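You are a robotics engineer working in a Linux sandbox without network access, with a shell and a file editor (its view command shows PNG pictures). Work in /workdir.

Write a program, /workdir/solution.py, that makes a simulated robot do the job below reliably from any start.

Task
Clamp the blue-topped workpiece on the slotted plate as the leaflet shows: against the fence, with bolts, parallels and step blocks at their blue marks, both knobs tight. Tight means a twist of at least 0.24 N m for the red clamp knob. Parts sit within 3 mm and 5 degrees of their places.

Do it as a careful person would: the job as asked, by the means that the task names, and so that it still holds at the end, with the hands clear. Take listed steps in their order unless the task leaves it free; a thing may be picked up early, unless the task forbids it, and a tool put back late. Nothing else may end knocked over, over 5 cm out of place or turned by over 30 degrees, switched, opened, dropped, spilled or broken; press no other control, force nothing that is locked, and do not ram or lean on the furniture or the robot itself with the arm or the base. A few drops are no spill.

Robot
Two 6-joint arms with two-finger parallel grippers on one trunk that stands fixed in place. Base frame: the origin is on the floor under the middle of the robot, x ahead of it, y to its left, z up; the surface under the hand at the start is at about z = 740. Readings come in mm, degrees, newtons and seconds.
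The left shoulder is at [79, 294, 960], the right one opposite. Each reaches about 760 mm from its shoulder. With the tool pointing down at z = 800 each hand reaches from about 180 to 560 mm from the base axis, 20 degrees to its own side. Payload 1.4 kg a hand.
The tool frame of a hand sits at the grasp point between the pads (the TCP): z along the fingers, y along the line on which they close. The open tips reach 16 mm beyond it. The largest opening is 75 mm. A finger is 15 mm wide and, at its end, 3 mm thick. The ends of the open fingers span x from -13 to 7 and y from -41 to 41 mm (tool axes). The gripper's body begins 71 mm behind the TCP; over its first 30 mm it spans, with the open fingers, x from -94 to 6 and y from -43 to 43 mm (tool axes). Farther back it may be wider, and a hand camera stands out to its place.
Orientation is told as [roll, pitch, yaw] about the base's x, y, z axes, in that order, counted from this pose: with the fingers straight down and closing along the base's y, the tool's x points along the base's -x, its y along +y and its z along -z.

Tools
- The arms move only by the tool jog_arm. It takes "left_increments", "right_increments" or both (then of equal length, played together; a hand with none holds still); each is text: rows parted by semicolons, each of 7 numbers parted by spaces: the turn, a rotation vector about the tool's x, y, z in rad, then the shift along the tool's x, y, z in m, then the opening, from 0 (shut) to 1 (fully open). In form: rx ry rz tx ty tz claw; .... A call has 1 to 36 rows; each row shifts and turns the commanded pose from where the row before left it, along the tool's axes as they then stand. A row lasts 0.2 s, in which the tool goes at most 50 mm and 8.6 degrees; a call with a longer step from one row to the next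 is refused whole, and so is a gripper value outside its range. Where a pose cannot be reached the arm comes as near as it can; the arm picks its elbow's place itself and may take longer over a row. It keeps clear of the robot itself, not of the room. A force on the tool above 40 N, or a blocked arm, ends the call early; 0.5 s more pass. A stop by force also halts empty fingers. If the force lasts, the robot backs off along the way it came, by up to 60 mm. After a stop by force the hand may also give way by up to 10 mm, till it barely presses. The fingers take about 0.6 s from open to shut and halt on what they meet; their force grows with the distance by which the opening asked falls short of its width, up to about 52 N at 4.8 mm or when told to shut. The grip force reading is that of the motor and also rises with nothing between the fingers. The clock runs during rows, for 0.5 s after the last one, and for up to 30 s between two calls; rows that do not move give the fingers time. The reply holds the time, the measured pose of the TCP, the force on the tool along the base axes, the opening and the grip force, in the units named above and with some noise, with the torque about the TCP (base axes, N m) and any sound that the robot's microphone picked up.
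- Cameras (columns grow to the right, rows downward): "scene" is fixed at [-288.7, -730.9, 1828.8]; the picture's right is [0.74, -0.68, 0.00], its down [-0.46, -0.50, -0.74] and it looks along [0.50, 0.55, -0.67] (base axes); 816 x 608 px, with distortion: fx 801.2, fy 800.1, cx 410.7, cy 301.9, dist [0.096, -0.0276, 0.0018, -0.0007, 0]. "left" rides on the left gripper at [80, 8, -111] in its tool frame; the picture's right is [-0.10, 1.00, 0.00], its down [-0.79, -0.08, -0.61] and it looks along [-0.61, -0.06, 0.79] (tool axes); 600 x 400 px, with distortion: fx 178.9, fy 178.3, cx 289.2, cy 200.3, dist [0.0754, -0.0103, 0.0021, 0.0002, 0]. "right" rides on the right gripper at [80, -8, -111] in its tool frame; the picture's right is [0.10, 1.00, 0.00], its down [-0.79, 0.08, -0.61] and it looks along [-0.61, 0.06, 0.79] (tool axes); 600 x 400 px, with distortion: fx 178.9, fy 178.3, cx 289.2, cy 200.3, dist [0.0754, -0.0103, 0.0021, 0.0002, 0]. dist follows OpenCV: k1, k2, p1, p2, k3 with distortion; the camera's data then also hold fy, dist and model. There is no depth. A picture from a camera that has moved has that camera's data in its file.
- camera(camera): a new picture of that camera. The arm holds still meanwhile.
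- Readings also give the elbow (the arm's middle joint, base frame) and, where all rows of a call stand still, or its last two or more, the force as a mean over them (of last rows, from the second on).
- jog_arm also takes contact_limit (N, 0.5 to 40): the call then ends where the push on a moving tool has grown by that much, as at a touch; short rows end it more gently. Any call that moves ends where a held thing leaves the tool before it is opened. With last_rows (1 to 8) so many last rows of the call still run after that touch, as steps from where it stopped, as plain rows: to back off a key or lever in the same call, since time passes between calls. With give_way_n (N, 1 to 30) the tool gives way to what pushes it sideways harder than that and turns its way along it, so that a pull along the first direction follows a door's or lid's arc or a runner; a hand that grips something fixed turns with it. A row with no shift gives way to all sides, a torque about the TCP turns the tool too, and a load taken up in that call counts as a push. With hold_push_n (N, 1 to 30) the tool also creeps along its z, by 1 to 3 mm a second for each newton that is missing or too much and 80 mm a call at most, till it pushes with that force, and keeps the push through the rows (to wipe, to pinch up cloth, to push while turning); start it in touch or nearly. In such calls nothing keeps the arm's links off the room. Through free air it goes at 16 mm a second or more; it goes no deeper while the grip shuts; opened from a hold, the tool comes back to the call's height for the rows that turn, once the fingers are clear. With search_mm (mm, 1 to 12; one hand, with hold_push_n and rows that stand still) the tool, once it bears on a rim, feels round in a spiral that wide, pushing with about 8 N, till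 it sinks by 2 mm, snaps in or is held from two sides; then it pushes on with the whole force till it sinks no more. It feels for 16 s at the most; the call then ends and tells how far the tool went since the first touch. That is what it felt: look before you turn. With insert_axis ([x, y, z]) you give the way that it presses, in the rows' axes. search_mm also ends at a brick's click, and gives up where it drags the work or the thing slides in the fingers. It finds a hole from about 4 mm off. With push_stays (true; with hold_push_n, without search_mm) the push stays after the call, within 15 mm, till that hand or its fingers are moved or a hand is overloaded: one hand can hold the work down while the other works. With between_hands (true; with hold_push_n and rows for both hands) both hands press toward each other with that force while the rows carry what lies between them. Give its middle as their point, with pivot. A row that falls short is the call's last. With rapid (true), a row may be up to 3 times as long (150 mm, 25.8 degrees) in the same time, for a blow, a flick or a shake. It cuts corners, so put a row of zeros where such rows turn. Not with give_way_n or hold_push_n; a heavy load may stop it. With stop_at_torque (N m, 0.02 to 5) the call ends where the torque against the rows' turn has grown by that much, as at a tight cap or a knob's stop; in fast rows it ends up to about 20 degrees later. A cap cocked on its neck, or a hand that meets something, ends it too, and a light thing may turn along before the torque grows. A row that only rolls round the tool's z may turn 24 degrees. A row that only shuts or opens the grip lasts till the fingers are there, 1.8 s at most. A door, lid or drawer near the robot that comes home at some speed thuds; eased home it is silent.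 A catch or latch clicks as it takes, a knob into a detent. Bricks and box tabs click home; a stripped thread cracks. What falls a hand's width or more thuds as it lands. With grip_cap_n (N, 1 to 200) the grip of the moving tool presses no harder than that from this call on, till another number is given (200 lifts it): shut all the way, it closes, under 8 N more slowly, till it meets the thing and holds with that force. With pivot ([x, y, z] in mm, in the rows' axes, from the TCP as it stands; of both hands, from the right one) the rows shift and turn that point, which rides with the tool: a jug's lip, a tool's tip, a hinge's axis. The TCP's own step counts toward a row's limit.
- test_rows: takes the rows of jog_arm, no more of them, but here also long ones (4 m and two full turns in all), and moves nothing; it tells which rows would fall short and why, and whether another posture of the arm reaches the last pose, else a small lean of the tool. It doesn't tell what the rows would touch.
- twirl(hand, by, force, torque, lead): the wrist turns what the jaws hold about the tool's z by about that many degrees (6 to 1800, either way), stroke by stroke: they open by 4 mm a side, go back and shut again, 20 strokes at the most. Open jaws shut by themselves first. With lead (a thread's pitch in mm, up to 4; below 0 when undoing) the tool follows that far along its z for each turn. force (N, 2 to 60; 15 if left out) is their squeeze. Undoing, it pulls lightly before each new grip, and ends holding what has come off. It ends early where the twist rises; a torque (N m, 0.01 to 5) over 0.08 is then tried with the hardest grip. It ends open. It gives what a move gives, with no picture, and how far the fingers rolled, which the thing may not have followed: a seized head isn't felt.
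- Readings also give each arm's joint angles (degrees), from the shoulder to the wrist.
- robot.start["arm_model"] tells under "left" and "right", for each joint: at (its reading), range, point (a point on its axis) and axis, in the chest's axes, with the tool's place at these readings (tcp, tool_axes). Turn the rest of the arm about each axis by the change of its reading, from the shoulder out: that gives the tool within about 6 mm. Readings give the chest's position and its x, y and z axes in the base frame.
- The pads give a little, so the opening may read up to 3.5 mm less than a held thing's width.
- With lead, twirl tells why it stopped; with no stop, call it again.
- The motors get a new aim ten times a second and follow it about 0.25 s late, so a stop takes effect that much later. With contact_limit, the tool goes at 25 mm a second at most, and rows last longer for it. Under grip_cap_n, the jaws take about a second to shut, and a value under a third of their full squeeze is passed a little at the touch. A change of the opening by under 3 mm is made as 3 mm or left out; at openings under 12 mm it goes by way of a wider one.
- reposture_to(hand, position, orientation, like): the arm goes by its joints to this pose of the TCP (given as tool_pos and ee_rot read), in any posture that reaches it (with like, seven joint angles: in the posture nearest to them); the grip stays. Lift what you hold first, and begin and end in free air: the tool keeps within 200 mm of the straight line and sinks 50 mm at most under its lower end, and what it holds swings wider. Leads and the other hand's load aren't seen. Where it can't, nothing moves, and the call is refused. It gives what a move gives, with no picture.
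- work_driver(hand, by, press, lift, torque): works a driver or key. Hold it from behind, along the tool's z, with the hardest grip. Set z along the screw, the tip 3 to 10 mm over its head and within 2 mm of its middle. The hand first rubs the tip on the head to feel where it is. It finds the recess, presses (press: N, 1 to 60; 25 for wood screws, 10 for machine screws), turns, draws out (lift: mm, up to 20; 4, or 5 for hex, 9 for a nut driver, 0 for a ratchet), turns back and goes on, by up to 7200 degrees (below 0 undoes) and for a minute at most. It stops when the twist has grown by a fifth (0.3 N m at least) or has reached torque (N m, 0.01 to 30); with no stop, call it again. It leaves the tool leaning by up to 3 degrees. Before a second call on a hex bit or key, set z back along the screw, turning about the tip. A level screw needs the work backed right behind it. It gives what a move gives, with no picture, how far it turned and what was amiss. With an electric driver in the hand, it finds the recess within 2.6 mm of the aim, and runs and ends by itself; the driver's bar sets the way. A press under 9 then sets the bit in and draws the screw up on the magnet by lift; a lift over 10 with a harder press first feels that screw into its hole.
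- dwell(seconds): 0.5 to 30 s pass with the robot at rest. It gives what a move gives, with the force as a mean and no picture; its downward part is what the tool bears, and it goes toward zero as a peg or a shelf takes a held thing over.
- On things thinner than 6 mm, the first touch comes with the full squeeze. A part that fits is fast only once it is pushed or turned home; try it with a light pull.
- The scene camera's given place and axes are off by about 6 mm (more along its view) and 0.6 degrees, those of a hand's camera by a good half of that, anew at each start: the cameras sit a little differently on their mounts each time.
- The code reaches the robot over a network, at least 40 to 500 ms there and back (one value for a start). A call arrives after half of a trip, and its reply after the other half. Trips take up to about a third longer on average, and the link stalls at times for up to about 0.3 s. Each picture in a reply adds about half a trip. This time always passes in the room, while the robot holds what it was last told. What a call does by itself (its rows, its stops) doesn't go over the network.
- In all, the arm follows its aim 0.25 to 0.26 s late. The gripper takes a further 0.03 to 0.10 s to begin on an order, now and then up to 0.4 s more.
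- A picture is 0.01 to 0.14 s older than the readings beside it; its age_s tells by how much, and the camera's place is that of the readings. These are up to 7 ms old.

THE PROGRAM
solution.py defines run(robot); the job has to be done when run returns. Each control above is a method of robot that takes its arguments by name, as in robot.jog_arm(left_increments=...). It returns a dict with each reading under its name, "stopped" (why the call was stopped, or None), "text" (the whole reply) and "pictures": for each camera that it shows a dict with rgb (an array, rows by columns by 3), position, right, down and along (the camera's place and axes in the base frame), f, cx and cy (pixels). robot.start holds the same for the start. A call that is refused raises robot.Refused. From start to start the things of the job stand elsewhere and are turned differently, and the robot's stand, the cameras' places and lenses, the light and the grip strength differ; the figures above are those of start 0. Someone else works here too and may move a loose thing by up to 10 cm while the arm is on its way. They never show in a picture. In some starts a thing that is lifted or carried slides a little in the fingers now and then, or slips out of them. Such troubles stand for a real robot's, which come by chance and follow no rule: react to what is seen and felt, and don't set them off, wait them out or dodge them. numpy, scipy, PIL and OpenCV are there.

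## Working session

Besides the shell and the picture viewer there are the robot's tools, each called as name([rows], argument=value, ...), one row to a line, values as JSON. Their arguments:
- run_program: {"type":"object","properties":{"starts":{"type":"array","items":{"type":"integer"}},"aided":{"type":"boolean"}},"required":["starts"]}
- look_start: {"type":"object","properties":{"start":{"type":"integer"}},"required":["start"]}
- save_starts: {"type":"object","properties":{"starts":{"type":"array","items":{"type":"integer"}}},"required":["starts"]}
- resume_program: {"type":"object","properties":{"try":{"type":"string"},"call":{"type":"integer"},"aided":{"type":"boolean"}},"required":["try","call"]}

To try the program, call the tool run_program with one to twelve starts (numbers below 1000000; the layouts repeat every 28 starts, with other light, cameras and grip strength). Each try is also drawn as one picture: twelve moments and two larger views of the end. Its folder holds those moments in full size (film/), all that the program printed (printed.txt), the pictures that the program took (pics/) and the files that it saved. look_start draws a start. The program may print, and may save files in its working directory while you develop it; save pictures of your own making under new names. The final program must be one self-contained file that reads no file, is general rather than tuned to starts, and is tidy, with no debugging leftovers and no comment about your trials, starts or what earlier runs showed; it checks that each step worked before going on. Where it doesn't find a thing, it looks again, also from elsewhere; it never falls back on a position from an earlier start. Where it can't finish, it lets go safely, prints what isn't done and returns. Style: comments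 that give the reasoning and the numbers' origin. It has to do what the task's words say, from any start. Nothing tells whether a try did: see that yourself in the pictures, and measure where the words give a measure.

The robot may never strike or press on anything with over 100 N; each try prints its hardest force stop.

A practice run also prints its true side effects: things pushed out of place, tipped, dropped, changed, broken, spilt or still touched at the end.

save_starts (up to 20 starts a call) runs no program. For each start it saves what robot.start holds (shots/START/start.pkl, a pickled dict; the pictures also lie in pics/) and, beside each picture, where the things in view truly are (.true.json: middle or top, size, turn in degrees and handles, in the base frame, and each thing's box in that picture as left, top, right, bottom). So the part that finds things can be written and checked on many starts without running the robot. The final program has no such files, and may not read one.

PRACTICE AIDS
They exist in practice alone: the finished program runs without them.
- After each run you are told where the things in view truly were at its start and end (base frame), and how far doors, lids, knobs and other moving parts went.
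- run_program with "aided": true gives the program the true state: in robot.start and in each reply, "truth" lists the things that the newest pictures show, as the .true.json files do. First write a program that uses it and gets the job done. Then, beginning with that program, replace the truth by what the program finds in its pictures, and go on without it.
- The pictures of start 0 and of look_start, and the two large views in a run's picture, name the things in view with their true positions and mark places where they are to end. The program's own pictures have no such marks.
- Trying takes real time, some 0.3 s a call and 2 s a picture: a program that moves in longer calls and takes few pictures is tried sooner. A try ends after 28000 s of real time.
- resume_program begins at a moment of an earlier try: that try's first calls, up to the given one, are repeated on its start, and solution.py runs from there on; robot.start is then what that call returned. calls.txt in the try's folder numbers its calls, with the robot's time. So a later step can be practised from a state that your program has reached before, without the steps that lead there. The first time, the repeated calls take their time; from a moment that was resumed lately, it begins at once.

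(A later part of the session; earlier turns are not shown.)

```bash
cd /workdir && cat src/50_arm.py src/60_bench.py src/70_rig.py
```

```text
# ---------------------------------------------------------------- where a hand truly is

def gravity_load(q):
    """Rough torques (N m) that the arm's weight puts on shoulder, elbow and wrist."""
    upper, lower, hand = np.moveaxis(np.radians(np.cumsum(q[..., 1:4], -1)), -1, 0)
    wrist = 1.8 * np.sin(hand)
    elbow = wrist + 5.4 * np.sin(lower - 0.24)
    return np.stack([elbow + 9.3 * np.sin(upper), elbow, wrist], -1)


class Calibration:
    """Kalman filter for the difference between an arm's readings and its true pose.

    Every picture that shows the plate or the fingers refines it. What the model leaves
    unexplained goes into a local term, which fades as the joints move on.
    """

    BASE, OFFSET, CAMERA = slice(0, 6), slice(6, 12), slice(12, 18)
    SAG, LASH, LOCAL = slice(18, 21), slice(21, 27), slice(27, 33)
    LOCAL_SPREAD = np.array([0.07, 0.07, 0.07, 0.12, 0.12, 0.12])
    FLOOR = np.diag([0.1, 0.1, 0.1, 0.03, 0.03, 0.03]) ** 2  # no picture is trusted beyond this
    ROUGH_PLATE = shift(430, 0, 740 - TABLE)

    def __init__(self, side):
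        self.side = side
        self.state = np.zeros(33)
        self.state[self.SAG] = 0.05, 0.02, 0.25
        self.state[self.LASH] = -0.12, 0, 0, 0, -0.05, 0
        self.covariance = np.diag(np.r_[
            200, 200, 10, 0.3, 0.3, 3,
            0.3, 1.5, 1.5, 3, 3, 3,
            2, 2, 4.5, 0.3, 0.3, 0.3,
            0.03, 0.05, 0.15,
            0.08, 0.02, 0.02, 0.03, 0.05, 0.05,
            self.LOCAL_SPREAD] ** 2)

    def base(self, state=None):
        return twist((self.state if state is None else state)[self.BASE]) @ inv(self.ROUGH_PLATE)

    def mount(self, state=None):
        state = self.state if state is None else state
        return CAMERA_MOUNT[self.side] @ twist(state[self.CAMERA])

    def error(self, q, play, state):
        sag = np.zeros(np.shape(q))
        sag[..., 1:4] = state[self.SAG] * gravity_load(q)
        return state[self.OFFSET] + state[self.LOCAL] + state[self.LASH] * play + sag

    def tool(self, q, play=0, state=None):
        state = self.state if state is None else state
        return self.base(state) @ forward(q + self.error(q, play, state), self.side)

    def joints(self, tool, play=0):
        """The readings at which the tool truly is at the given pose or poses."""
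        true = backward(inv(self.base()) @ tool, self.side)
        return true - self.error(true - self.error(true, play, self.state), play, self.state)

    def fade(self, travel):
        keep = np.ones(len(self.state))
        keep[self.LOCAL] = np.exp(-travel / 80)
        self.state *= keep
        self.covariance *= np.outer(keep, keep)
        fresh = (1 - keep[self.LOCAL] ** 2) * self.LOCAL_SPREAD ** 2
        self.covariance[self.LOCAL, self.LOCAL] += np.diag(fresh)

    def doubt(self, predict):
        """One-sigma twists of a predicted pose, as the columns of a matrix."""
        slope = jacobian(predict, self.state)
        return np.linalg.cholesky(slope @ self.covariance @ slope.T + self.FLOOR)

    def absorb(self, predict, pose, information):
        """Take in a measured pose; `predict` gives that pose for any state."""
        noise = inv(information + 1e-4 * np.eye(6)) + self.FLOOR
        state = self.state
        for _ in range(3):
            slope = jacobian(predict, state)
            gain = self.covariance @ slope.T @ inv(slope @ self.covariance @ slope.T + noise)
            miss = untwist(inv(predict(state)) @ pose) + slope @ (state - self.state)
            state = self.state + gain @ miss
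        self.state = state
        self.covariance = self.covariance - gain @ slope @ self.covariance
        self.covariance = (self.covariance + self.covariance.T) / 2


# ---------------------------------------------------------------- driving an arm

class Mishap(Exception):
    """A step did not go as planned; the message tells how."""


class Arm:
    """Drives one arm in joint space, making up for the friction in its joints.

    A joint stays put until its command leads by about FRICTION, and then moves in jerks of a
    few tenths of a degree. So moves add that lead, and `settle` trims what is left.
    """

    FRICTION = np.array([0.27, 0.76, 0.45, 0.45, 0.38, 0.37])
    JERK = 0.1
    # The elbow is no use for trimming: near full reach it turns far for little effect.
    SUBSETS = grid([0, 1], [0, 1], [0], [0, 1], [0, 1], [0, 1])[1:].astype(bool)

    def __init__(self, robot, name):
        self.robot, self.name = robot, name
        self.side = 1 if name == "left" else -1
        self.model = Calibration(self.side)
        self.q, self.play = None, np.zeros(6)
        self.read(robot.start)
        self.command = self.q.copy()
        self.lead = np.zeros(6)  # from -1 to 1: which way each joint's friction is taken up
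        self.bias = np.zeros(6)  # what the command needs besides, mostly for weight
        self.claw = min(self.opening / MAX_OPENING, 1.0)
        self.load, self.hold = None, None  # the thing in the fingers and its pose there
        self.brown = np.zeros(3)  # the table's colour in this hand's camera

    def read(self, reply):
        self.reply = reply
        self.opening = reply[self.name + "_grip_width"]
        # The joint angles are rounded to 0.1 degrees; the tool's pose tells them more finely.
        q = np.delete(reply[self.name + "_joint angles"], 2)
        pose = shift(*reply[self.name + "_tool_pos"])
        pose[:3, :3] = Rotation.from_euler("xyz", reply[self.name + "_ee_rot"], True).as_matrix()
        self.note(self.refine(q, pose @ FINGERS_DOWN, 30))

    def refine(self, q, pose, stiffness):
        weight = np.array([10, 10, 10, 18, 18, 18])
        slope = jacobian(lambda x: forward(x, self.side), q) * weight[:, None]
        miss = untwist(inv(forward(q, self.side)) @ pose) * weight
        return q + np.linalg.solve(slope.T @ slope + stiffness ** 2 * np.eye(6), slope.T @ miss)

    def note(self, q):
        if self.q is not None:
            self.model.fade(abs(q - self.q).sum())
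            self.play = (self.play + (q - self.q) / 0.15).clip(-1, 1)
        self.q = q

    @property
    def tool(self):
        return self.model.tool(self.q, self.play)

    @property
    def shoulder(self):
        return apply(self.model.base(), SHOULDER[None] * [1, self.side, 1])[0]

    def joints(self, tool):
        return self.model.joints(tool, self.play)

    def steps(self, path):
        poses = forward(np.array(path), self.side)
        return untwist(inv(poses[:-1]) @ poses[1:])

    def send(self, commands):
        """Play rows of joint commands."""
        path = [self.command]
        for command, step in zip(commands, self.steps([self.command, *commands])):
            # A row may go 50 mm and 8.6 degrees.
            parts = int(max(norm(step[:3]) / 46, norm(step[3:]) / 8)) + 1
            path += list(np.linspace(path[-1], command, parts + 1)[1:])
        for first in range(1, len(path), 36):
            chunk = path[first:first + 36]
            steps = self.steps([self.command, *chunk])
            rows = [[*np.radians(step[3:]), *step[:3] / 1000, self.claw] for step in steps]
            text = "; ".join(" ".join(f"{number:.8f}" for number in row) for row in rows)
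            self.read(self.robot.jog_arm(**{self.name + "_increments": text}))
            self.command = np.array(chunk[-1])
            if why := self.reply["stopped"]:
                self.synchronise()
                raise Mishap(f"the {self.name} arm was stopped ({why})")

    def synchronise(self):
        """Make the robot's commanded pose a known one again."""
        pose = forward(self.q, self.side)
        angles = Rotation.from_matrix((pose @ FINGERS_DOWN)[:3, :3]).as_euler("xyz", True)
        self.command, self.lead = self.q.copy(), np.zeros(6)
        with contextlib.suppress(self.robot.Refused):
            self.read(self.robot.reposture_to(hand=self.name, position=pose[:3, 3].tolist(),
                                              orientation=angles.tolist()))

    def rows(self, waypoints, step):
        """Joint commands through the waypoints, at most `step` mm or step / 5 degrees a row."""
        path = [self.q]
        for goal in waypoints:
            start = path[-1]
            moves = self.steps(np.linspace(start, goal, 9))
            size = max(norm(moves[:, :3], axis=1).max(), 5 * norm(moves[:, 3:], axis=1).max())
            path += list(np.linspace(start, goal, int(8 * size / step) + 2)[1:])
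        commands = []
        for before, after in zip(path, path[1:]):
            self.lead = (self.lead + (after - before) / 0.15).clip(-1, 1)
            commands.append(after + self.bias + self.lead * self.FRICTION)
        return commands

    def follow(self, waypoints, step=30, free=True):
        """Go through joint waypoints. Moves in free air also teach the bias."""
        commands = self.rows(waypoints, step)
        self.send(commands + commands[-1:])
        miss = waypoints[-1] - self.q
        if free and abs(miss).max() > 4:
            self.synchronise()
            raise Mishap(f"the {self.name} arm fell short of its aim")
        if free:
            self.bias += 0.7 * miss

    def line(self, goal, step=12, free=True):
        """Go straight to a tool pose."""
        start = self.tool
        move = untwist(inv(start) @ goal)
        shares = np.linspace(0, 1, int(norm(move * [1, 1, 1, 3, 3, 3]) / 12) + 2)[1:]
        path = self.joints(np.array([start @ twist(move * share) for share in shares]))
        if joint_room(path).min() < 0:
            raise Mishap(f"a pose is out of the {self.name} arm's reach")
        self.follow(path, step, free)

    def miss(self, goal, point):
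        """Shift of a point of the tool, and turn, that would bring the tool to `goal`."""
        now = self.tool
        turned = untwist(goal @ inv(now))[3:]
        return np.r_[apply(goal, point[None])[0] - apply(now, point[None])[0], turned]

    def settle(self, goal, slack, point=np.zeros(3), tries=6, free=True):
        """Trim the joints until a point of the tool is within `slack` (a twist) of the goal.

        Each joint that is moved adds a jerk's worth of scatter, so the fewest and gentlest
        joints that can take up the error are used.
        """
        for _ in range(tries):
            miss = self.miss(goal, point) / slack
            if abs(miss).max() < 1:
                return True
            axes = np.kron(np.eye(2), self.tool[:3, :3])
            slope = axes @ jacobian(lambda q: self.model.tool(q, self.play) @ shift(*point), self.q)
            slope /= np.array(slack)[:, None]
            options = []
            for used in self.SUBSETS:
                change = np.zeros(6)
                few = slope[:, used]
                change[used] = np.linalg.solve(few.T @ few + np.eye(used.sum()), few.T @ miss)
                scatter = (few ** 2).sum() * self.JERK ** 2
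                options.append((((miss - slope @ change) ** 2).sum() + scatter, change))
            change = min(options, key=lambda option: option[0])[1].clip(-2, 2)
            lead = np.where(change == 0, self.lead, np.sign(change))
            # Coming from rest, a joint needs less lead than after a long move.
            aim = self.command + 0.85 * change + 0.6 * (lead - self.lead) * self.FRICTION
            self.lead = lead
            self.send([aim, aim])
            if free:
                self.bias += 0.3 * (aim - self.q - lead * self.FRICTION - self.bias)
        return abs(self.miss(goal, point) / slack).max() < 1

    def grip(self, opening):
        """Set the fingers' opening and give them time to get there."""
        self.claw = float(np.clip(opening / MAX_OPENING, 0, 1))
        self.send([self.command] * 2)

    def picture(self):
        picture = self.robot.camera(camera=self.name)["pictures"][self.name]
        self.note(self.refine(self.q, camera_pose(picture) @ inv(CAMERA_MOUNT[self.side]), 2))
        return picture


def camera_pose(picture):
    pose = shift(*picture["position"])
    axes = np.c_[picture["right"], picture["down"], picture["along"]]
    pose[:3, :3] = Rotation.from_matrix(axes).as_matrix()
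    return pose


# ---------------------------------------------------------------- the bench

class Relief:
    """Height map of the bench in 1 mm cells, to tell how much room a hand has.

    A hand that is above the map can also be lifted straight out.
    """

    CORNER, SIZE = np.array([-450, -600]), (850, 1250)
    MARGINS = np.array([0, 1, 2, 3, 5, 8, 12, 20])

    def __init__(self, solids, floor):
        height = np.full(self.SIZE, floor, np.float32)
        for solid, pose in solids:
            self.stamp(height, solid, pose)
        discs = [cv2.getStructuringElement(cv2.MORPH_ELLIPSE, (2 * m + 1,) * 2) if m < 6
                 else np.ones((int(1.7 * m) | 1,) * 2, np.uint8) for m in self.MARGINS]
        self.maps = np.stack([cv2.dilate(height, disc) for disc in discs], -1)

    def stamp(self, height, solid, pose):
        for piece, planes in zip(solid.pieces, solid.planes):
            corners = apply(pose, piece)[:, :2] - self.CORNER
            low = np.floor(corners.min(0)).astype(int).clip(0, self.SIZE)
            high = np.ceil(corners.max(0) + 1).astype(int).clip(0, self.SIZE)
            x, y = np.ogrid[low[0]:high[0], low[1]:high[1]]
            top, bottom = np.inf, -np.inf
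            for a, b, c, d in np.unique(planes, axis=0) @ inv(pose):
                level = a * (x + self.CORNER[0]) + b * (y + self.CORNER[1]) + d
                if c > -1e-4:
                    top = np.minimum(top, -level / max(c, 1e-4))
                else:
                    bottom = np.maximum(bottom, -level / c)
            cells = height[low[0]:high[0], low[1]:high[1]]
            np.maximum(cells, top, out=cells, where=top > bottom, casting="unsafe")

    def below(self, points):
        """The greatest height within each of the MARGINS round the points."""
        cells = np.rint(points[..., :2] - self.CORNER).astype(int).clip(0, np.subtract(self.SIZE, 1))
        return self.maps[cells[..., 0], cells[..., 1]]

    def room(self, points, headroom):
        """Sideways room (mm) of each set of points; -1 if one lacks `headroom` below it."""
        above = points[..., 2:].astype(np.float32) - np.float32(headroom) > self.below(points)
        return np.r_[-1, self.MARGINS][above.all(-2).sum(-1)]

    def hand_room(self, tools, opening, headroom=1.0):
        """Sideways room of the whole hand at each pose. The body is modelled more coarsely
        than the fingers, so it is given 5 mm more all round."""
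        room = self.room(apply(tools, BODY_SKIN), headroom + 5)
        room = np.where(room == self.MARGINS[-1], room, room - 5)
        opening = np.broadcast_to(opening, room.shape)
        for side in (1, -1):
            free = room >= 0
            finger = (FINGER_SKIN + opening[free, None, None] * [0, 0.5, 0]) * [1, side, 1]
            room[free] = np.minimum(room[free], self.room(apply(tools[free], finger), headroom))
        return room


class Bench:
    """What is known to lie where."""

    PARTS = {BOLT: 2, FENCE: 1, PARALLEL: 2, WORKPIECE: 1, BLOCK: 2, STRAP: 2, WASHER: 2, KNOB: 2}
    CELL = 2.5
    LITTER_TOP = TABLE + 24  # the other jobs' parts on this table are no higher

    def __init__(self):
        self.things = [Thing(kind) for kind, count in self.PARTS.items() for _ in range(count)]
        self.begun = False
        self.fixtures = {PLATE: np.eye(4)}
        self.zones = {LEAFLET_ZONE: np.eye(4), TALL_ZONE: np.eye(4)}  # these bar hands, not sight
        self.table = level_grid((TABLE_FRONT, 330), (TABLE_RIGHT, TABLE_LEFT), self.CELL, TABLE)
        self.litter = np.zeros(self.table.shape[:2], bool)  # where things of no known kind lie

    def missing(self, kind=None):
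        return [t for t in self.things if t.pose is None and kind in (None, t.kind)]

    def solids(self, but=()):
        return [*self.fixtures.items(),
                *[(t.kind.solid, t.pose) for t in self.things if t.pose is not None and t not in but]]

    def relief(self, but=(), floor=TABLE):
        return Relief([*self.solids(but), *self.zones.items()], floor)

    def ground(self, centre, half):
        """The part of the table within `half` of a point, raised where the board lies, and
        where the plate does once anything can have fallen on it."""
        first, last = self.cells(centre - half), self.cells(centre + half)
        points = self.table[first[0]:last[0] + 1, first[1]:last[1] + 1].copy()
        for solid, half_size, top in ((BOARD, (150, 62), TABLE + 8), (PLATE, (70, 142), 0)):
            if solid in self.fixtures and (solid is BOARD or self.begun):
                local = apply(inv(self.fixtures[solid]), points)[..., :2]
                points[(abs(local) < half_size).all(-1), 2] = top
        return points

    def cells(self, points):
        cells = np.rint((points[..., :2] - self.table[0, 0, :2]) / self.CELL).astype(int)
        return cells.clip(0, np.subtract(self.litter.shape, 1))

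    def in_litter(self, points):
        """For each set of points, how deep (mm) it may dip into things of no known kind."""
        i, j = np.moveaxis(self.cells(points), -1, 0)
        return (self.litter[i, j] * (self.LITTER_TOP - points[..., 2])).max(-1, initial=0)

    def chart(self, views):
        """Note where something unknown covers the table."""
        covered, _ = mosaic(views, self.table, not_table, self.solids())
        # A part hides some table in each view; only what is never bare has a footing there.
        litter = cv2.morphologyEx(np.uint8(covered > 0.75), cv2.MORPH_OPEN, np.ones((3, 3))) > 0
        near_known = Relief(self.solids(), TABLE).below(self.table)[..., 4] > TABLE + 1
        self.litter = litter & ~near_known

    def free_spots(self, thing):
        """Points of the table where a thing can be put down, and the free room round each."""
        taken = self.litter | (self.relief([thing]).below(self.table)[..., 0] > TABLE + 1)
        taken[:6] = taken[:, -6:] = True  # the table's front and left edges
        room = cv2.distanceTransform(np.uint8(~taken), cv2.DIST_L2, 5) * self.CELL
        spots, room = self.table[::4, ::4].reshape(-1, 3), room[::4, ::4].ravel()
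        enough = room > thing.kind.solid.radius + 4
        return spots[enough], room[enough]


# ---------------------------------------------------------------- looking and getting about

PARKED = np.array([-35.0, 0.0, 100.0, 75.0, 90.0, -30.0])  # out to the arm's own side
CRUISE = TABLE + 46  # above any part that someone may have put in the way


def hand_poses(headings, tilts):
    """Tool orientations with level closing axis: turned about z, then the fingers tipped forward."""
    pairs = grid(headings, tilts)
    return turn(Z, pairs[:, 0]) @ FINGERS_DOWN @ turn(Y, -pairs[:, 1]), pairs


def comfort(q, slack=0):
    """A cost that grows near the joints' limits; infinite where the arm has no room to trim,
    is nearly straight, or brings the hand's camera close to its own foot or upper arm."""
    room = np.minimum(joint_room(q), np.nan_to_num(q[..., 2], nan=0) - 25)
    q = np.nan_to_num(q) * [0, 1, 1, 1, 1, 1]
    camera = (forward(q, 1) @ CAMERA_MOUNT[1])[..., :3, 3] - SHOULDER - [SHOULDER_OFFSET, 0, 0]
    upper_arm = turn(Y, q[..., 1])[..., :3, 2]
    nearest = upper_arm * (camera * upper_arm).sum(-1, keepdims=True).clip(-60, UPPER_ARM)
    return np.where((room > 3 - slack) & (norm(camera - nearest, axis=-1) > 95 - 3 * slack),
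                    8 / np.maximum(room, 3), np.inf)


def joint_path(waypoints):
    """Points about two degrees apart on the straight joint moves through the waypoints."""
    return np.vstack([np.linspace(a, b, int(abs(b - a).max() / 2) + 2)
                      for a, b in zip(waypoints, waypoints[1:])])


class Rig:
    """The two arms with their cameras, and the bench as far as it is known."""

    def __init__(self, robot):
        self.arms = [Arm(robot, "left"), Arm(robot, "right")]
        self.bench = Bench()

    def other(self, arm):
        return self.arms[arm is self.arms[0]]

    def snap(self, arm, search=False):
        """Take a picture and, where it shows enough of the plate, calibrate the arm by it."""
        picture, model = arm.picture(), arm.model

        def plate_in_camera(state):
            return inv(model.tool(arm.q, arm.play, state) @ model.mount(state))

        def view():
            blockers = hand_blockers(arm.tool, arm.opening)
            return View(picture, inv(plate_in_camera(model.state)), blockers, arm.brown)

        others = self.bench.solids()[1:]
        if arm.load:
            others.append((arm.load.kind.solid, arm.tool @ arm.hold))
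        first = view()
        if search:
            loose = np.diag([6, 6, 10, 3, 3, 2.0])
            fit = best_fit([first], PLATE_MARKS, plate_guesses(first), loose)
            fit = Fit([first], PLATE_MARKS, fit.pose, loose)
        else:
            fit = Fit([first], PLATE_MARKS, np.eye(4), 1.5 * model.doubt(plate_in_camera), others)
        locked = fit.count > 150 and fit.support > 0.5
        if locked:
            model.absorb(plate_in_camera, inv(first.pose) @ fit.pose, fit.information)
        result = view()
        result.locked, result.plate = locked, fit
        return result

    def see_fingers(self, arm):
        """Find how the camera sits on its mount, from the fingers' outline."""
        model = arm.model

        def hand_in_camera(state):
            return inv(model.mount(state))

        view = View(arm.picture(), model.mount())
        basis = 1.5 * model.doubt(hand_in_camera)
        fit = Fit([view], finger_marks(arm.opening), np.eye(4), basis)
        if fit.support > 0.5:
            model.absorb(hand_in_camera, inv(view.pose) @ fit.pose, fit.information)

    def calibrate(self, arm):
        """Find the plate, then learn the arm's errors from views of it all round."""
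        self.other(arm).follow([PARKED], 34)
        for x, y in ((330, 130), (300, 40), (380, 200), (260, 130)):
            arm.follow([backward(shift(x, arm.side * y, 965) @ FINGERS_DOWN, arm.side)], 34)
            arm.synchronise()
            for opening in (25, MAX_OPENING):
                arm.grip(opening)
                self.see_fingers(arm)
            if self.snap(arm, search=True).locked:
                break
        else:
            raise Mishap("the slotted plate was not found")
        self.bench.zones[BEAM] = arm.model.base()
        views = []
        for heading, tilt, distance in ((0, 20, 270), (-25, 35, 250), (-60, 20, 230),
                                        (35, 15, 220), (-20, 50, 200)):
            for view in self.look(arm, (0, 0, 0), distance, heading=heading * arm.side, tilt=tilt):
                views.append(view if view.locked else self.snap(arm, search=True))
        arm.brown[:] = table_brown(views)

    def room(self, arm, relief, tools, headroom):
        """Sideways room of the hand and its load."""
        room = relief.hand_room(tools, arm.opening, headroom)
        if arm.load:
            room = np.minimum(room, relief.room(apply(tools @ arm.hold, arm.load.kind.skin), headroom))
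        return room

    def rise(self, arm, q, height):
        """Waypoints from q upward; aslant where the arm cannot go straight up."""
        tool = arm.model.tool(q)
        inward = unit((arm.shoulder - tool[:3, 3]) * [1, 1, 0])
        for slant in (0, 0.4, -0.4, 0.9, -0.9):
            offsets = np.outer(np.linspace(0, height, height // 25 + 2), slant * inward + [0, 0, 1])
            path = arm.joints(np.array([shift(*offset) @ tool for offset in offsets[1:]]))
            if np.isfinite(comfort(path, 2)).all():
                return list(path)
        return []

    def route(self, arm, goal):
        """The lowest way to the joint angles `goal` that has room, or else the roomiest."""
        relief, options = self.bench.relief(floor=CRUISE), []
        between = np.r_[(arm.q[0] + goal[0]) / 2, 10, 95, 70, 90, (arm.q[5] + goal[5]) / 2]
        for height, detour in [(h, []) for h in (0, 20, 45, 75, 110, 160)] + [(75, [between])]:
            up, down = ([q, *self.rise(arm, q, height)] if height else [q] for q in (arm.q, goal))
            path = joint_path([up[-1], *detour, down[-1]])
            room = self.room(arm, relief, arm.model.tool(path), 7)
            # Each end has been judged by itself, so only the way between them counts.
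            away = np.minimum(abs(path - arm.q).max(1), abs(path - goal).max(1)) > 1.5
            faults = (room[away] < 5).sum() + 3 * np.isinf(comfort(path[away], 3)).sum()
            options.append((faults, [*up[1:], *detour, *down[::-1]]))
            if not faults:
                break
        return min(options, key=lambda option: option[0])[1]

    def travel(self, arm, goal):
        """Go to the joint angles `goal`, with the other arm out of the way."""
        if goal is not PARKED and abs(self.other(arm).q - PARKED).max() > 10:
            self.travel(self.other(arm), PARKED)
        arm.follow(self.route(arm, goal), 34)

    def viewpoint(self, arm, point, distance, radius=40, heading=None, tilt=0, avoid=()):
        """Joint angles from which the camera sees `point` clear of the fingers, or None.

        The line of sight is about `tilt` from the vertical, and unlike those of the views in
        `avoid`.
        """
        poses, pairs = hand_poses(np.arange(-180, 180, 15), np.arange(-30, 61, 10))
        # Between the picture's upper edge and the fingertips there are 44 degrees of free sight.
        half = min(np.degrees(np.arctan(radius / distance)), 21)
        down = np.tan(np.radians(np.linspace(half - 5, 35 - half, 3)))
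        rays = unit(np.array([(-x, y, 1) for x in down for y in (-0.45, 0, 0.45)]))
        mount = arm.model.mount()[:3, 3]
        tools = np.repeat(poses, len(rays), 0)
        pairs, rays = np.repeat(pairs, len(rays), 0), np.tile(rays, (len(poses), 1))
        sight = np.einsum("nij,nj->ni", tools[:, :3, :3], rays)
        tools[:, :3, 3] = point - distance * sight - tools[:, :3, :3] @ mount
        q = arm.joints(tools)
        cost = comfort(q) + abs(np.nan_to_num(q) - arm.q).max(1) / 120 + abs(rays[:, 1])
        cost += abs(np.degrees(np.arccos(-sight[:, 2].clip(-1, 1))) - tilt) / 15
        if heading is not None:
            cost += abs((pairs[:, 0] - heading + 180) % 360 - 180) / 20
        for view in avoid:
            cost += 4 * np.exp(-(norm(sight - unit(point - view.eye), axis=1) / 0.5) ** 2)
        best = np.argsort(cost)[:min(300, np.isfinite(cost).sum())]
        best = best[self.room(arm, self.bench.relief(floor=CRUISE), tools[best], 10) >= 12]
        return q[best[0]] if len(best) else None

    def look(self, arm, point, distance, **wishes):
        """A list with one view of the point; it is empty where the arm has no view of it."""
        for extra in (0, 30, 70, 130):
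            q = self.viewpoint(arm, np.array(point, float), distance + extra, **wishes)
            if q is not None:
                self.travel(arm, q)
                return [self.snap(arm)]
        return []
```

```bash
cd /workdir && cat src/40_vision.py src/45_finder.py src/75_scout.py
```

```text
# ---------------------------------------------------------------- pictures and edge fitting

class View:
    """A picture with its camera's pose and the solids (with poses) that may block its sight."""

    def __init__(self, picture, pose, blockers=(), brown=0):
        self.rgb = picture["rgb"].astype(np.float32)
        self.brown = brown  # the table's log_colour for this camera
        self.focal = np.array([picture["f"], picture["fy"]])
        self.centre = np.array([picture["cx"], picture["cy"]])
        self.distortion = np.array(picture["dist"], float)
        self.pose = pose
        self.blockers = list(blockers)

    @property
    def eye(self):
        return self.pose[:3, 3]

    def project(self, points):
        local = (points - self.eye) @ self.pose[:3, :3]
        x, y = np.moveaxis(local[..., :2] / np.maximum(local[..., 2:], 1e-3), -1, 0)
        k1, k2, p1, p2, _ = self.distortion
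        # The lens polynomial folds back far outside the picture, so it is cut off there.
        r2 = np.minimum(x * x + y * y, 5)
        gain = 1 + k1 * r2 + k2 * r2 * r2
        bent = [x * gain + 2 * p1 * x * y + p2 * (r2 + 2 * x * x),
                y * gain + 2 * p2 * x * y + p1 * (r2 + 2 * y * y)]
        pixels = np.stack(bent, -1) * self.focal + self.centre
        return np.where((r2 < 5)[..., None], pixels, -999.0)

    def colours(self, pixels):
        """Colours at a two-dimensional array of pixel positions."""
        return cv2.remap(self.rgb, pixels.astype(np.float32), None, cv2.INTER_LINEAR,
                         borderMode=cv2.BORDER_REPLICATE)

    def painted(self, points, paint):
        colour = log_colour(self.colours(self.project(points))) - self.brown
        return paint(*np.moveaxis(colour, -1, 0)).astype(np.float32)

    def frames(self, pixels):
        return ((pixels > 4) & (pixels < np.array(self.rgb.shape[1::-1]) - 5)).all(-1)

    def sees(self, points, others=()):
        """Which points lie inside the picture with nothing in front of them."""
        seen = self.frames(self.project(points))
        rays = unit(points - self.eye)
        for solid, pose in self.blockers + list(others):
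            middle = apply(pose, solid.middle[None])[0] - self.eye
            close = seen & (middle @ middle - (rays @ middle) ** 2 < solid.radius ** 2)
            if close.any():
                back = inv(pose)
                seen[close] = ~solid.hides(apply(back, points[close]), apply(back, self.eye[None])[0])
        return seen


class Profiles:
    """Edge strength across each visible edge point of a shape, within `reach` pixels."""

    STEP = 0.5

    def __init__(self, views, shape, pose, reach, others):
        self.offsets = np.arange(-reach, reach + 0.01, self.STEP)
        parts = [(np.zeros((0, len(self.offsets))), np.zeros((0, 6)), np.zeros(0, bool))]
        parts += filter(None, (self.sample(view, shape, pose, others) for view in views))
        self.strength, self.slope, self.outline = (np.concatenate(p) for p in zip(*parts))

    def sample(self, view, shape, pose, others):
        rows, outline = shape.edges(apply(inv(pose), view.eye[None])[0])
        points = apply(pose, rows[:, :3])
        seen = view.sees(points, others)
        rows, outline, points = rows[seen], outline[seen], points[seen]
        if not len(rows):
            return None
        pixels = view.project(points)
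        tangent = unit(view.project(points + 0.1 * rows[:, 3:6] @ pose[:3, :3].T) - pixels)
        normal = tangent[:, ::-1] * [-1, 1]
        moved = [view.project(apply(pose @ twist(e), rows[:, :3])) for e in np.eye(6) * 0.01]
        slope = ((np.array(moved) - pixels) * normal).sum(-1).T / 0.01
        wider = np.arange(-4, len(self.offsets) + 4) * self.STEP + self.offsets[0]
        line = pixels[:, None] + normal[:, None] * wider[:, None]
        c = sum(view.colours(line + aside * tangent[:, None]) for aside in (-0.9, 0, 0.9)) / 3
        step = (c[:, 2:-6] + c[:, 3:-5] - c[:, 5:-3] - c[:, 6:-2]) / 2
        ridge = 2 * c[:, 4:-4] - c[:, :-8] - c[:, 8:]
        tint, stroke = rows[:, None, 6:9], rows[:, 9, None, None] > 0
        tinted = (np.where(stroke, ridge, step) * tint).sum(-1)
        strength = np.where(tint.any(-1), tinted, norm(step, axis=-1) / 1.5)
        # Whatever a typical place along the profiles shows is grain, not edge.
        strength = np.maximum(strength - np.percentile(abs(strength), 40), 0)
        return strength, slope, outline

    def best_step(self, basis, mean, rng):
        """The step (in units of `basis`) that lays the most edge points on edges.

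        Random trials, drawn ever closer round the best ones, avoid the nearest wrong edge.
        """
        some = rng.permutation(len(self.slope))[:250]
        score = self.strength[some] / (self.strength[some] + 15)
        slope, spread = self.slope[some] @ basis / self.STEP, np.eye(basis.shape[1])
        centre, count = mean.copy(), len(self.offsets)
        for blur in (3.0, 2.0, 1.2, 0.7):
            soft = cv2.GaussianBlur(score, (0, 1), blur)
            trials = centre + rng.standard_normal((1200, len(mean))) @ spread
            trials[0] = 0
            at = (trials @ slope.T + count / 2).astype(int).clip(0, count - 1)
            value = soft[np.arange(len(some)), at].mean(1) - 0.003 * ((trials - mean) ** 2).sum(1)
            elite = trials[np.argsort(-value)[:25]]
            centre = elite[:8].mean(0)
            spread = np.linalg.cholesky(np.cov(elite.T) + 1e-6 * np.eye(len(mean))).T
        return centre

    def peaks(self):
        """For each point the offset of the best edge near it, and a weight from 0 to 1."""
        s = self.strength
        crest = (s[:, 1:-1] >= s[:, :-2]) & (s[:, 1:-1] > s[:, 2:])
        merit = crest * np.sqrt(s[:, 1:-1]) * np.exp(-0.25 * self.offsets[1:-1] ** 2)
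        best, rows = merit.argmax(1) + 1, np.arange(len(s))
        before, top, after = (s[rows, best + k] for k in (-1, 0, 1))
        within = 0.5 * (before - after) / np.minimum(before - 2 * top + after, -1e-3)
        weight = crest[rows, best - 1] * ((top - 3) / 15).clip(0, 1)
        return self.offsets[best] + self.STEP * within.clip(-1, 1), weight


class Fit:
    """The pose at which a shape's edges lie on those of the pictures.

    The columns of `basis` are the one-sigma twists by which the guess may be off. `support` is
    the share of the outline that found an edge, `count` the number of outline points in sight
    and `information` the inverse covariance of the result.
    """

    EDGE_NOISE = 0.8  # px; far above the scatter of a point, as neighbours err together

    def __init__(self, views, shape, guess, basis, others=()):
        self.pose, self.support, self.count = guess, 0.0, 0
        self.information = np.zeros((6, 6))
        step = np.zeros(basis.shape[1])
        rng = np.random.default_rng(0)
        found = Profiles(views, shape, guess, 2, others)
        if len(found.slope) < 8:
            return
        reach = np.percentile(norm(found.slope @ basis, axis=1), 80)
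        while reach > 1.0:
            found = Profiles(views, shape, self.pose, min(round(2.5 * reach) + 2, 40), others)
            if len(found.slope) < 8:
                return
            share = reach / np.percentile(norm(found.slope @ basis, axis=1), 80)
            step += share * found.best_step(basis * share, np.zeros(len(step)), rng)
            self.pose, reach = guess @ twist(basis @ step), reach / 3
        for _ in range(3):
            found = Profiles(views, shape, self.pose, 3, others)
            if len(found.slope) < 8:
                return
            offset, weight = found.peaks()
            slope, change = found.slope @ basis, np.zeros(len(step))
            for scale in (1.5, 1.0, 0.6, 0.5):
                trust = weight / (1 + ((offset - slope @ change) / scale) ** 2) ** 2
                weighted = slope.T * trust / self.EDGE_NOISE ** 2
                change = np.linalg.solve(weighted @ slope + np.eye(len(step)),
                                         weighted @ offset - step)
            step += change
            self.pose = guess @ twist(basis @ step)
        hit = np.sqrt(weight) * np.exp(-((offset - slope @ change) / 0.8) ** 2)
        self.count = int(found.outline.sum())
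        self.support = hit[found.outline].sum() / max(self.count, 8)
        self.information = (found.slope.T * trust) @ found.slope / self.EDGE_NOISE ** 2


# ---------------------------------------------------------------- finding things

def level_grid(x, y, cell, height):
    x, y = np.meshgrid(np.arange(*x, cell), np.arange(*y, cell), indexing="ij")
    return np.stack([x, y, np.full(x.shape, height)], -1).astype(float)


def mosaic(views, points, paint, others=()):
    """Mean paint at a sheet of points, the nearer views weighing more, and the total weight."""
    total, weight = np.zeros((2,) + points.shape[:2], np.float32)
    for view in views:
        distance = norm(points - view.eye, axis=-1)
        near = distance[::2, ::2] < 480  # every other cell will do for what is hidden
        near[near] = view.sees(points[::2, ::2][near], others)
        near = cv2.resize(np.uint8(near), distance.shape[::-1], interpolation=cv2.INTER_NEAREST)
        share = near * (200 / distance) ** 2
        total += share * view.painted(points, paint)
        weight += share
    return total / np.maximum(weight, 1e-6), weight


def pattern_poses(image, points, pattern, headings):
    """For each heading the pose where a flat pattern(x, y) best fits the image; best first."""
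    cell = points[1, 0, 0] - points[0, 0, 0]
    sheet = level_grid((-240, 241), (-240, 241), cell, 0)
    found = []
    for heading in headings:
        x, y, _ = np.moveaxis(apply(turn(Z, -heading), sheet), -1, 0)
        match = cv2.filter2D(image, -1, pattern(x, y).astype(np.float32),
                             borderType=cv2.BORDER_CONSTANT)
        best = np.unravel_index(match.argmax(), match.shape)
        found.append((match[best], shift(*points[best]) @ turn(Z, heading)))
    return [pose for _, pose in sorted(found, key=lambda item: -item[0])]


def plate_guesses(view):
    """Likely poses of the plate, from its pattern of red slots and pockets in a bright frame."""
    def pattern(x, y):
        x, y = abs(x), abs(y)
        sunk = (y > LAND_END) | (x < SLOT_HALF) | (abs(x - SLOT_PITCH) < SLOT_HALF)
        return (2.5 * (sunk & (x < RIM_X) & (y < RIM_Y))
                - ((x < RIM_X + RIM_WIDTH) & (y < RIM_Y + RIM_WIDTH)))

    points = level_grid((-260, 300), (-400, 400), 2.5, 0)
    red, weight = mosaic([view], points, lambda red, blue, light: red)
    red = np.where(weight > 0, red - np.median(red[weight > 0]), 0).clip(-0.3, 0.3)
    return pattern_poses(red, points, pattern, range(-24, 25, 4))[:4]


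def table_brown(views):
    """The table's colour in a camera, from the strip that runs round the plate."""
    points = level_grid((-160, 190), (-200, 300), 8, TABLE).reshape(-1, 3)
    colours = [view.colours(view.project(points[view.sees(points, [(PLATE, np.eye(4))])])[None])[0]
               for view in views]
    return np.median(log_colour(np.vstack(colours)), 0)


def flat_doubt(pose, sideways, heading, height=0.5, lean=0.2):
    """A basis for Fit, for something that lies on a level surface."""
    return np.kron(np.eye(2), pose[:3, :3].T) * [sideways, sideways, height, lean, lean, heading]


def best_fit(views, shape, guesses, basis):
    fits = [Fit(views, shape, guess, basis) for guess in guesses]
    return max(fits, key=lambda fit: fit.support * min(fit.count, 300))


def pale_outline(views, height, margin, headings):
    """The pose of something paler than the table; margin(x, y) is the distance outside its edge."""
    def pattern(x, y):
        distance = margin(x, y)
        return -np.sign(distance) * (abs(distance) < 9)

    points = level_grid((TABLE_FRONT, 300), (TABLE_RIGHT, TABLE_LEFT), 3, height)
    light, weight = mosaic(views, points, lambda red, blue, light: light, [(PLATE, np.eye(4))])
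    seen = (weight > 0).astype(np.float32)
    around = cv2.GaussianBlur(light, (0, 0), 4) / (cv2.GaussianBlur(seen, (0, 0), 4) + 1e-6)
    # Clipping lets a long faint edge count for more than a short glaring one.
    return pattern_poses(seen * (light - around).clip(-0.08, 0.08), points, pattern, headings)[0]


def find_board(views):
    best = pale_outline(views, TABLE + 8, lambda x, y: np.maximum(abs(x) - 150, abs(y) - 62),
                        range(-90, 90, 3)) @ shift(z=-8)
    return best_fit(views, BOARD, best @ turns(2), flat_doubt(best, 3, 1.5))


def find_leaflet(views):
    """The leaflet's pose, from the foot of its 436 mm wide sheet."""
    return pale_outline(views, TABLE, lambda x, y: np.where(x < 15, np.maximum(-x, abs(y) - 218), 99),
                        range(-12, 13))


def stencil(pieces, size):
    """The cells that convex pieces (corners counted in cells from the middle) cover, and a band
    round them."""
    inside = np.zeros((size, size), np.uint8)
    for piece in pieces:
        corners = ((piece + size // 2) * 16).astype(np.int32)
        cv2.fillConvexPoly(inside, cv2.convexHull(corners), 1, shift=4)
    band = cv2.dilate(inside, np.ones((7, 7), np.uint8)) - inside
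    return inside.astype(np.float32), band.astype(np.float32)


def template(inside, band):
    return inside / (inside.sum() + 1) - band / (band.sum() + 1)


class Window:
    """How much of a paint one view shows on a small screen that stands at `centre` and faces it."""

    SIZE = 72

    def __init__(self, view, centre, half, paint, others):
        self.eye, self.centre, self.cell = view.eye, centre, 2 * half / self.SIZE
        self.ahead = unit(centre - view.eye)
        right = unit(np.cross(view.pose[:3, 1], self.ahead))
        self.axes = np.array([right, np.cross(self.ahead, right)])
        steps = (np.indices((self.SIZE,) * 2)[::-1].transpose(1, 2, 0) - self.SIZE // 2) * self.cell
        points = centre + steps @ self.axes
        # Only what is well in front of the screen can hide the part.
        nearer = points[::2, ::2].reshape(-1, 3)
        nearer = nearer + 0.4 * half * unit(view.eye - nearer)
        coarse = view.sees(nearer, others).reshape(self.SIZE // 2, -1)
        self.open = np.kron(coarse, np.ones((2, 2))).astype(np.float32)
        self.paint = view.painted(points, paint)

    def silhouette(self, pieces, pose):
        rays = [apply(pose, piece) - self.eye for piece in pieces]
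        scale = norm(self.centre - self.eye) / self.cell
        return stencil([scale * r @ self.axes.T / (r @ self.ahead)[:, None] for r in rays], self.SIZE)

    def contrast(self, pieces, pose):
        """Paint inside the silhouette less paint around it, and the share that is in sight."""
        inside, band = self.silhouette(pieces, pose)
        seen = [(area * self.open).sum() + 1 for area in (inside, band)]
        means = [(area * self.open * self.paint).sum() / n for area, n in zip((inside, band), seen)]
        return means[0] - means[1], (seen[0] - 1) / (inside.sum() + 1)

    def slide(self, pieces, pose):
        """The best contrast within 10 cells of the pose, and the pose moved there on its level."""
        image = np.pad(self.open * (self.paint - 0.3), 10)
        match = cv2.matchTemplate(image, template(*self.silhouette(pieces, pose)), cv2.TM_CCORR)
        _, score, _, best = cv2.minMaxLoc(match)
        ray = self.centre - self.eye + (np.array(best) - 10) * self.cell @ self.axes
        moved = self.eye + ray * (self.centre - self.eye)[2] / min(ray[2], -1) - self.centre
        return score, shift(*moved) @ pose


class Sighting:
    """A guess at a part's pose, refined and scored in the views that show it best."""

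    def __init__(self, views, kind, guess, basis, others, odds=0.0):
        views = closest_views(views, kind.middle(guess), others)
        # The guess may be turned about the part's middle rather than about its foot.
        swing = np.cross(kind.solid.middle, np.radians(basis[3:]), axisb=0, axisc=0)
        self.fit = Fit(views, kind.solid, guess, basis + np.vstack([swing, 0 * swing]), others)
        self.kind, self.pose, self.middle = kind, self.fit.pose, kind.middle(self.fit.pose)
        self.contrast = paint_contrast(views, kind.patch(self.pose), kind.paint, self.pose, others)
        if kind.shiny:
            self.contrast += 0.5 * paint_contrast(views, kind.shiny, bright_steel, self.pose, others)
        # Most parts stand upright, so other attitudes must be clearly better to win.
        upright = abs((self.pose @ kind.symmetry)[:, 2, 2].max() - 1) < 0.1
        self.score = self.contrast + self.fit.support + odds - (0 if upright else 0.08)


def closest_views(views, point, others, count=3):
    around = point + 8 * np.vstack([np.eye(3), -np.eye(2, 3)])
    ranked = sorted((norm(view.eye - point) / view.sees(around, others).mean().clip(1e-3), i)
                    for i, view in enumerate(views))
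    return [views[i] for cost, i in ranked[:count] if cost < min(600, 2.2 * ranked[0][0])]


def paint_contrast(views, patch, paint, pose, others):
    corners = apply(pose, np.vstack(patch))
    half = 1.2 * norm(corners - corners.mean(0), axis=1).max() + 6
    results = [Window(view, corners.mean(0), half, paint, others).contrast(patch, pose)
               for view in views]
    return sum(c * share for c, share in results) / max(sum(share for _, share in results), 0.6)


def paint_spots(views, paint, patch, attitudes, points, others, count):
    """Places on a sheet of points where the paint looks like the patch does from above."""
    image, weight = mosaic(views, points, paint, others)
    image = np.where(weight > 0, image, 0.3).astype(np.float32)
    cell = points[1, 0, 0] - points[0, 0, 0]
    outlines = [[apply(pose, piece)[:, 1::-1] / cell for piece in patch] for pose in attitudes]
    match = np.max([cv2.filter2D(image, -1, template(*stencil(o, 45))) for o in outlines], 0)
    # Tall parts smear when views are merged, so a plain blot of their size counts as well.
    width = np.ptp(np.vstack(outlines[0]), axis=0).min()
    match += cv2.GaussianBlur(image, (0, 0), width / 3) - cv2.GaussianBlur(image, (0, 0), 1.5 * width)
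    peak = (match >= cv2.dilate(match, np.ones((15, 15), np.uint8))) & (match > 0.2)
    peak &= cv2.erode(np.uint8(weight > 0), np.ones((3, 3), np.uint8)) > 0
    return points[peak][np.argsort(-match[peak])[:count]]


def pose_guesses(views, kind, ground, others, spots):
    """Poses on the sheet of points `ground` whose silhouettes fit the kind's paint; best first."""
    guesses = []
    for rest in kind.rests:
        patch = kind.patch(rest)
        offset = apply(rest, np.vstack(patch)).mean(0)
        alike = (rest @ kind.symmetry @ inv(rest))[:, 2, 2] > 0.99
        attitudes = turn(Z, np.arange(0, 360 / alike.sum(), 9)) @ shift(*-offset) @ rest
        sheet = ground + [0, 0, offset[2]]
        for spot in paint_spots(views, kind.paint, patch, attitudes, sheet, others, spots):
            for view in closest_views(views, spot, others, 1):
                window = Window(view, spot, 1.2 * kind.solid.radius + 8, kind.paint, others)
                slid = [window.slide(patch, pose) for pose in shift(*spot) @ attitudes]
                scores, poses = map(np.array, zip(*slid))
                scores *= (scores >= np.roll(scores, 1)) & (scores >= np.roll(scores, -1))
                for i in np.argsort(-scores)[:min(2, (scores > 0.25).sum())]:
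                    near = closest_views(views, kind.middle(poses[i]), others)
                    guesses.append((paint_contrast(near, patch, kind.paint, poses[i], others), poses[i]))
    return [pose for _, pose in sorted(guesses, key=lambda guess: -guess[0])]


def find(views, kind, ground, others, spots, expected=(), seats=()):
    """Sightings of parts of a kind, each at a place of its own; the best first.

    `expected` are poses from earlier sightings, `seats` those that a socket or peg prescribes.
    """
    guesses = [*expected, *pose_guesses(views, kind, ground, others, spots)[:6 + spots]]
    found = [Sighting(views, kind, pose, flat_doubt(pose, 2.5, 4, 2), others) for pose in guesses]
    # A part may also lean on something; six free numbers fit better by chance, hence the odds.
    found += [Sighting(views, kind, s.pose, flat_doubt(s.pose, 3, 4, 4, 9), others, -0.15)
              for s in sorted(found, key=lambda s: -s.score)[:4]]
    found += [Sighting(views, kind, pose, flat_doubt(pose, 1.5, 1, 1), others, 0.25) for pose in seats]
    apart = []
    for sighting in sorted(found, key=lambda sighting: -sighting.score):
        if all(norm(sighting.middle - other.middle) > 16 for other in apart):
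            apart.append(sighting)
    return apart


# ---------------------------------------------------------------- finding the parts

class Scout:
    """Finds the parts and keeps track of them."""

    # Table points that together show each arm's half of the bench; more for a second round.
    TOURS = [{1: [(-140, 40), (-130, 230), (0, 280), (185, 265), (140, 70)],
              -1: [(-140, -120), (-140, -310), (-20, -280), (110, -290), (100, -170)]},
             {1: [(-120, 140), (-60, 320), (60, 200), (100, 320), (230, 290), (120, 0)],
              -1: [(-120, -30), (-80, -220), (-100, -400), (30, -390), (30, -210), (190, -330),
                   (130, -90)]}]
    # True parts score 1.0 to 1.7 from close by and a little less from afar; chance gives up to 0.8.
    LIKELY, SURE, CLEAR = 0.65, 0.9, 1.1

    def __init__(self, rig):
        self.rig, self.bench = rig, rig.bench

    def tour(self, arm, number):
        return [view for x, y in self.TOURS[number % 2][arm.side]
                for view in self.rig.look(arm, (x, y, TABLE), 230, radius=90)]

    def survey(self):
        """Calibrate the arms and find the fixtures and the parts."""
        bench, views = self.bench, []
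        for arm in self.rig.arms:
            self.rig.calibrate(arm)
            views += self.tour(arm, 0)
        bench.fixtures[LEAFLET] = find_leaflet(views)
        del bench.zones[LEAFLET_ZONE]
        board = find_board(views)
        if board.support > 0.3:
            bench.fixtures[BOARD] = board.pose
        # What is found masks its place for the rest, so the clearest sightings go first. Before
        # all come the bolts, whose shiny ends look like other parts lying behind them.
        self.assign(views, bench.missing(BOLT), self.SURE)
        self.assign(views, bench.missing(), self.CLEAR)
        self.assign(views, bench.missing(), self.LIKELY)
        if bench.missing():
            views += self.tour(self.rig.arms[1], 1) + self.tour(self.rig.arms[0], 1)
            self.assign(views, bench.missing(), self.LIKELY)
        bench.chart(views)
        del bench.zones[TALL_ZONE]
        bench.begun = True

    def sightings(self, views, kind, centre, half, spots, but, expected=()):
        board = self.bench.fixtures.get(BOARD)
        seats = [board @ place for place in BOARD_PLACES.get(kind, []) if board is not None]
        seats = [pose for pose in seats if norm((kind.middle(pose) - centre)[:2]) < half]
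        found = find(views, kind, self.bench.ground(centre, half), self.bench.solids(but), spots,
                     expected, seats)
        return [s for s in found if not any(
            t.overlaps(s) for t in self.bench.things if t.pose is not None and t not in but)]

    def assign(self, views, things, least, centre=np.zeros(3), half=500):
        """Give the things the best sightings round a point."""
        missing, seen = list(things), []
        if any(thing.kind is FENCE for thing in things):
            missing += [Thing(CAP), Thing(CAP)]
        kinds = dict.fromkeys(thing.kind for thing in missing)
        found = [s for kind in kinds for s in self.sightings(views, kind, centre, half, 11, things)]
        for sighting in found:
            # Far from the plate lie the other jobs' parts, some of which look much alike.
            sighting.score -= max(norm(sighting.middle) - 400, 0) / 300
        for sighting in sorted(found, key=lambda s: -s.score):
            takers = [thing for thing in missing if thing.kind is sighting.kind]
            if takers and sighting.score > least and not any(t.overlaps(sighting) for t in seen):
                takers[0].pose = sighting.pose
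                missing.remove(takers[0])
                seen.append(takers[0])

    def views_of(self, point, distance, radius, count):
        """Views of a point from different sides, by the nearer arm if it can."""
        views = []
        for arm in sorted(self.rig.arms, key=lambda arm: norm(arm.shoulder - point)):
            while len(views) < count:
                more = self.rig.look(arm, point, distance, radius=radius, tilt=35, avoid=views)
                if not more:
                    break
                views += more
        return views

    def inspect(self, thing, sure):
        """Look closely at where a thing should be, and renew its pose; None if it is not there."""
        kind, centre = thing.kind, thing.middle
        views = self.views_of(centre, 140, kind.solid.radius, 2)
        found = self.sightings(views, kind, centre, 35, 2, [thing], [thing.pose])
        thing.pose = found[0].pose if found and found[0].score > sure else None
        for rival in (STRAP, BLOCK, CAP):
            if thing.pose is not None and rival.paint is kind.paint and rival is not kind:
                if any(s.score > found[0].score and thing.overlaps(s)
                       for s in self.sightings(views, rival, thing.middle, 25, 1, [thing])):
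                    thing.pose = None

    def locate(self, thing):
        """Make sure of a thing's pose; if it has gone, search round its place and then all over."""
        last = None if thing.pose is None else thing.middle
        for attempt in range(5):
            if attempt in (1, 2) and last is not None:
                views = self.views_of(last * [1, 1, 0] + [0, 0, TABLE], 170 + 50 * attempt, 90, 3)
                self.assign(views, [thing], self.LIKELY, last, 150)
            elif attempt:
                views = [view for arm in self.rig.arms for view in self.tour(arm, attempt)]
                self.assign(views, [thing], self.LIKELY)
            if thing.pose is not None:
                self.inspect(thing, self.SURE - 0.04 * attempt)
            if thing.pose is not None:
                return
        raise Mishap(f"a {thing.kind.name} was not found")
```

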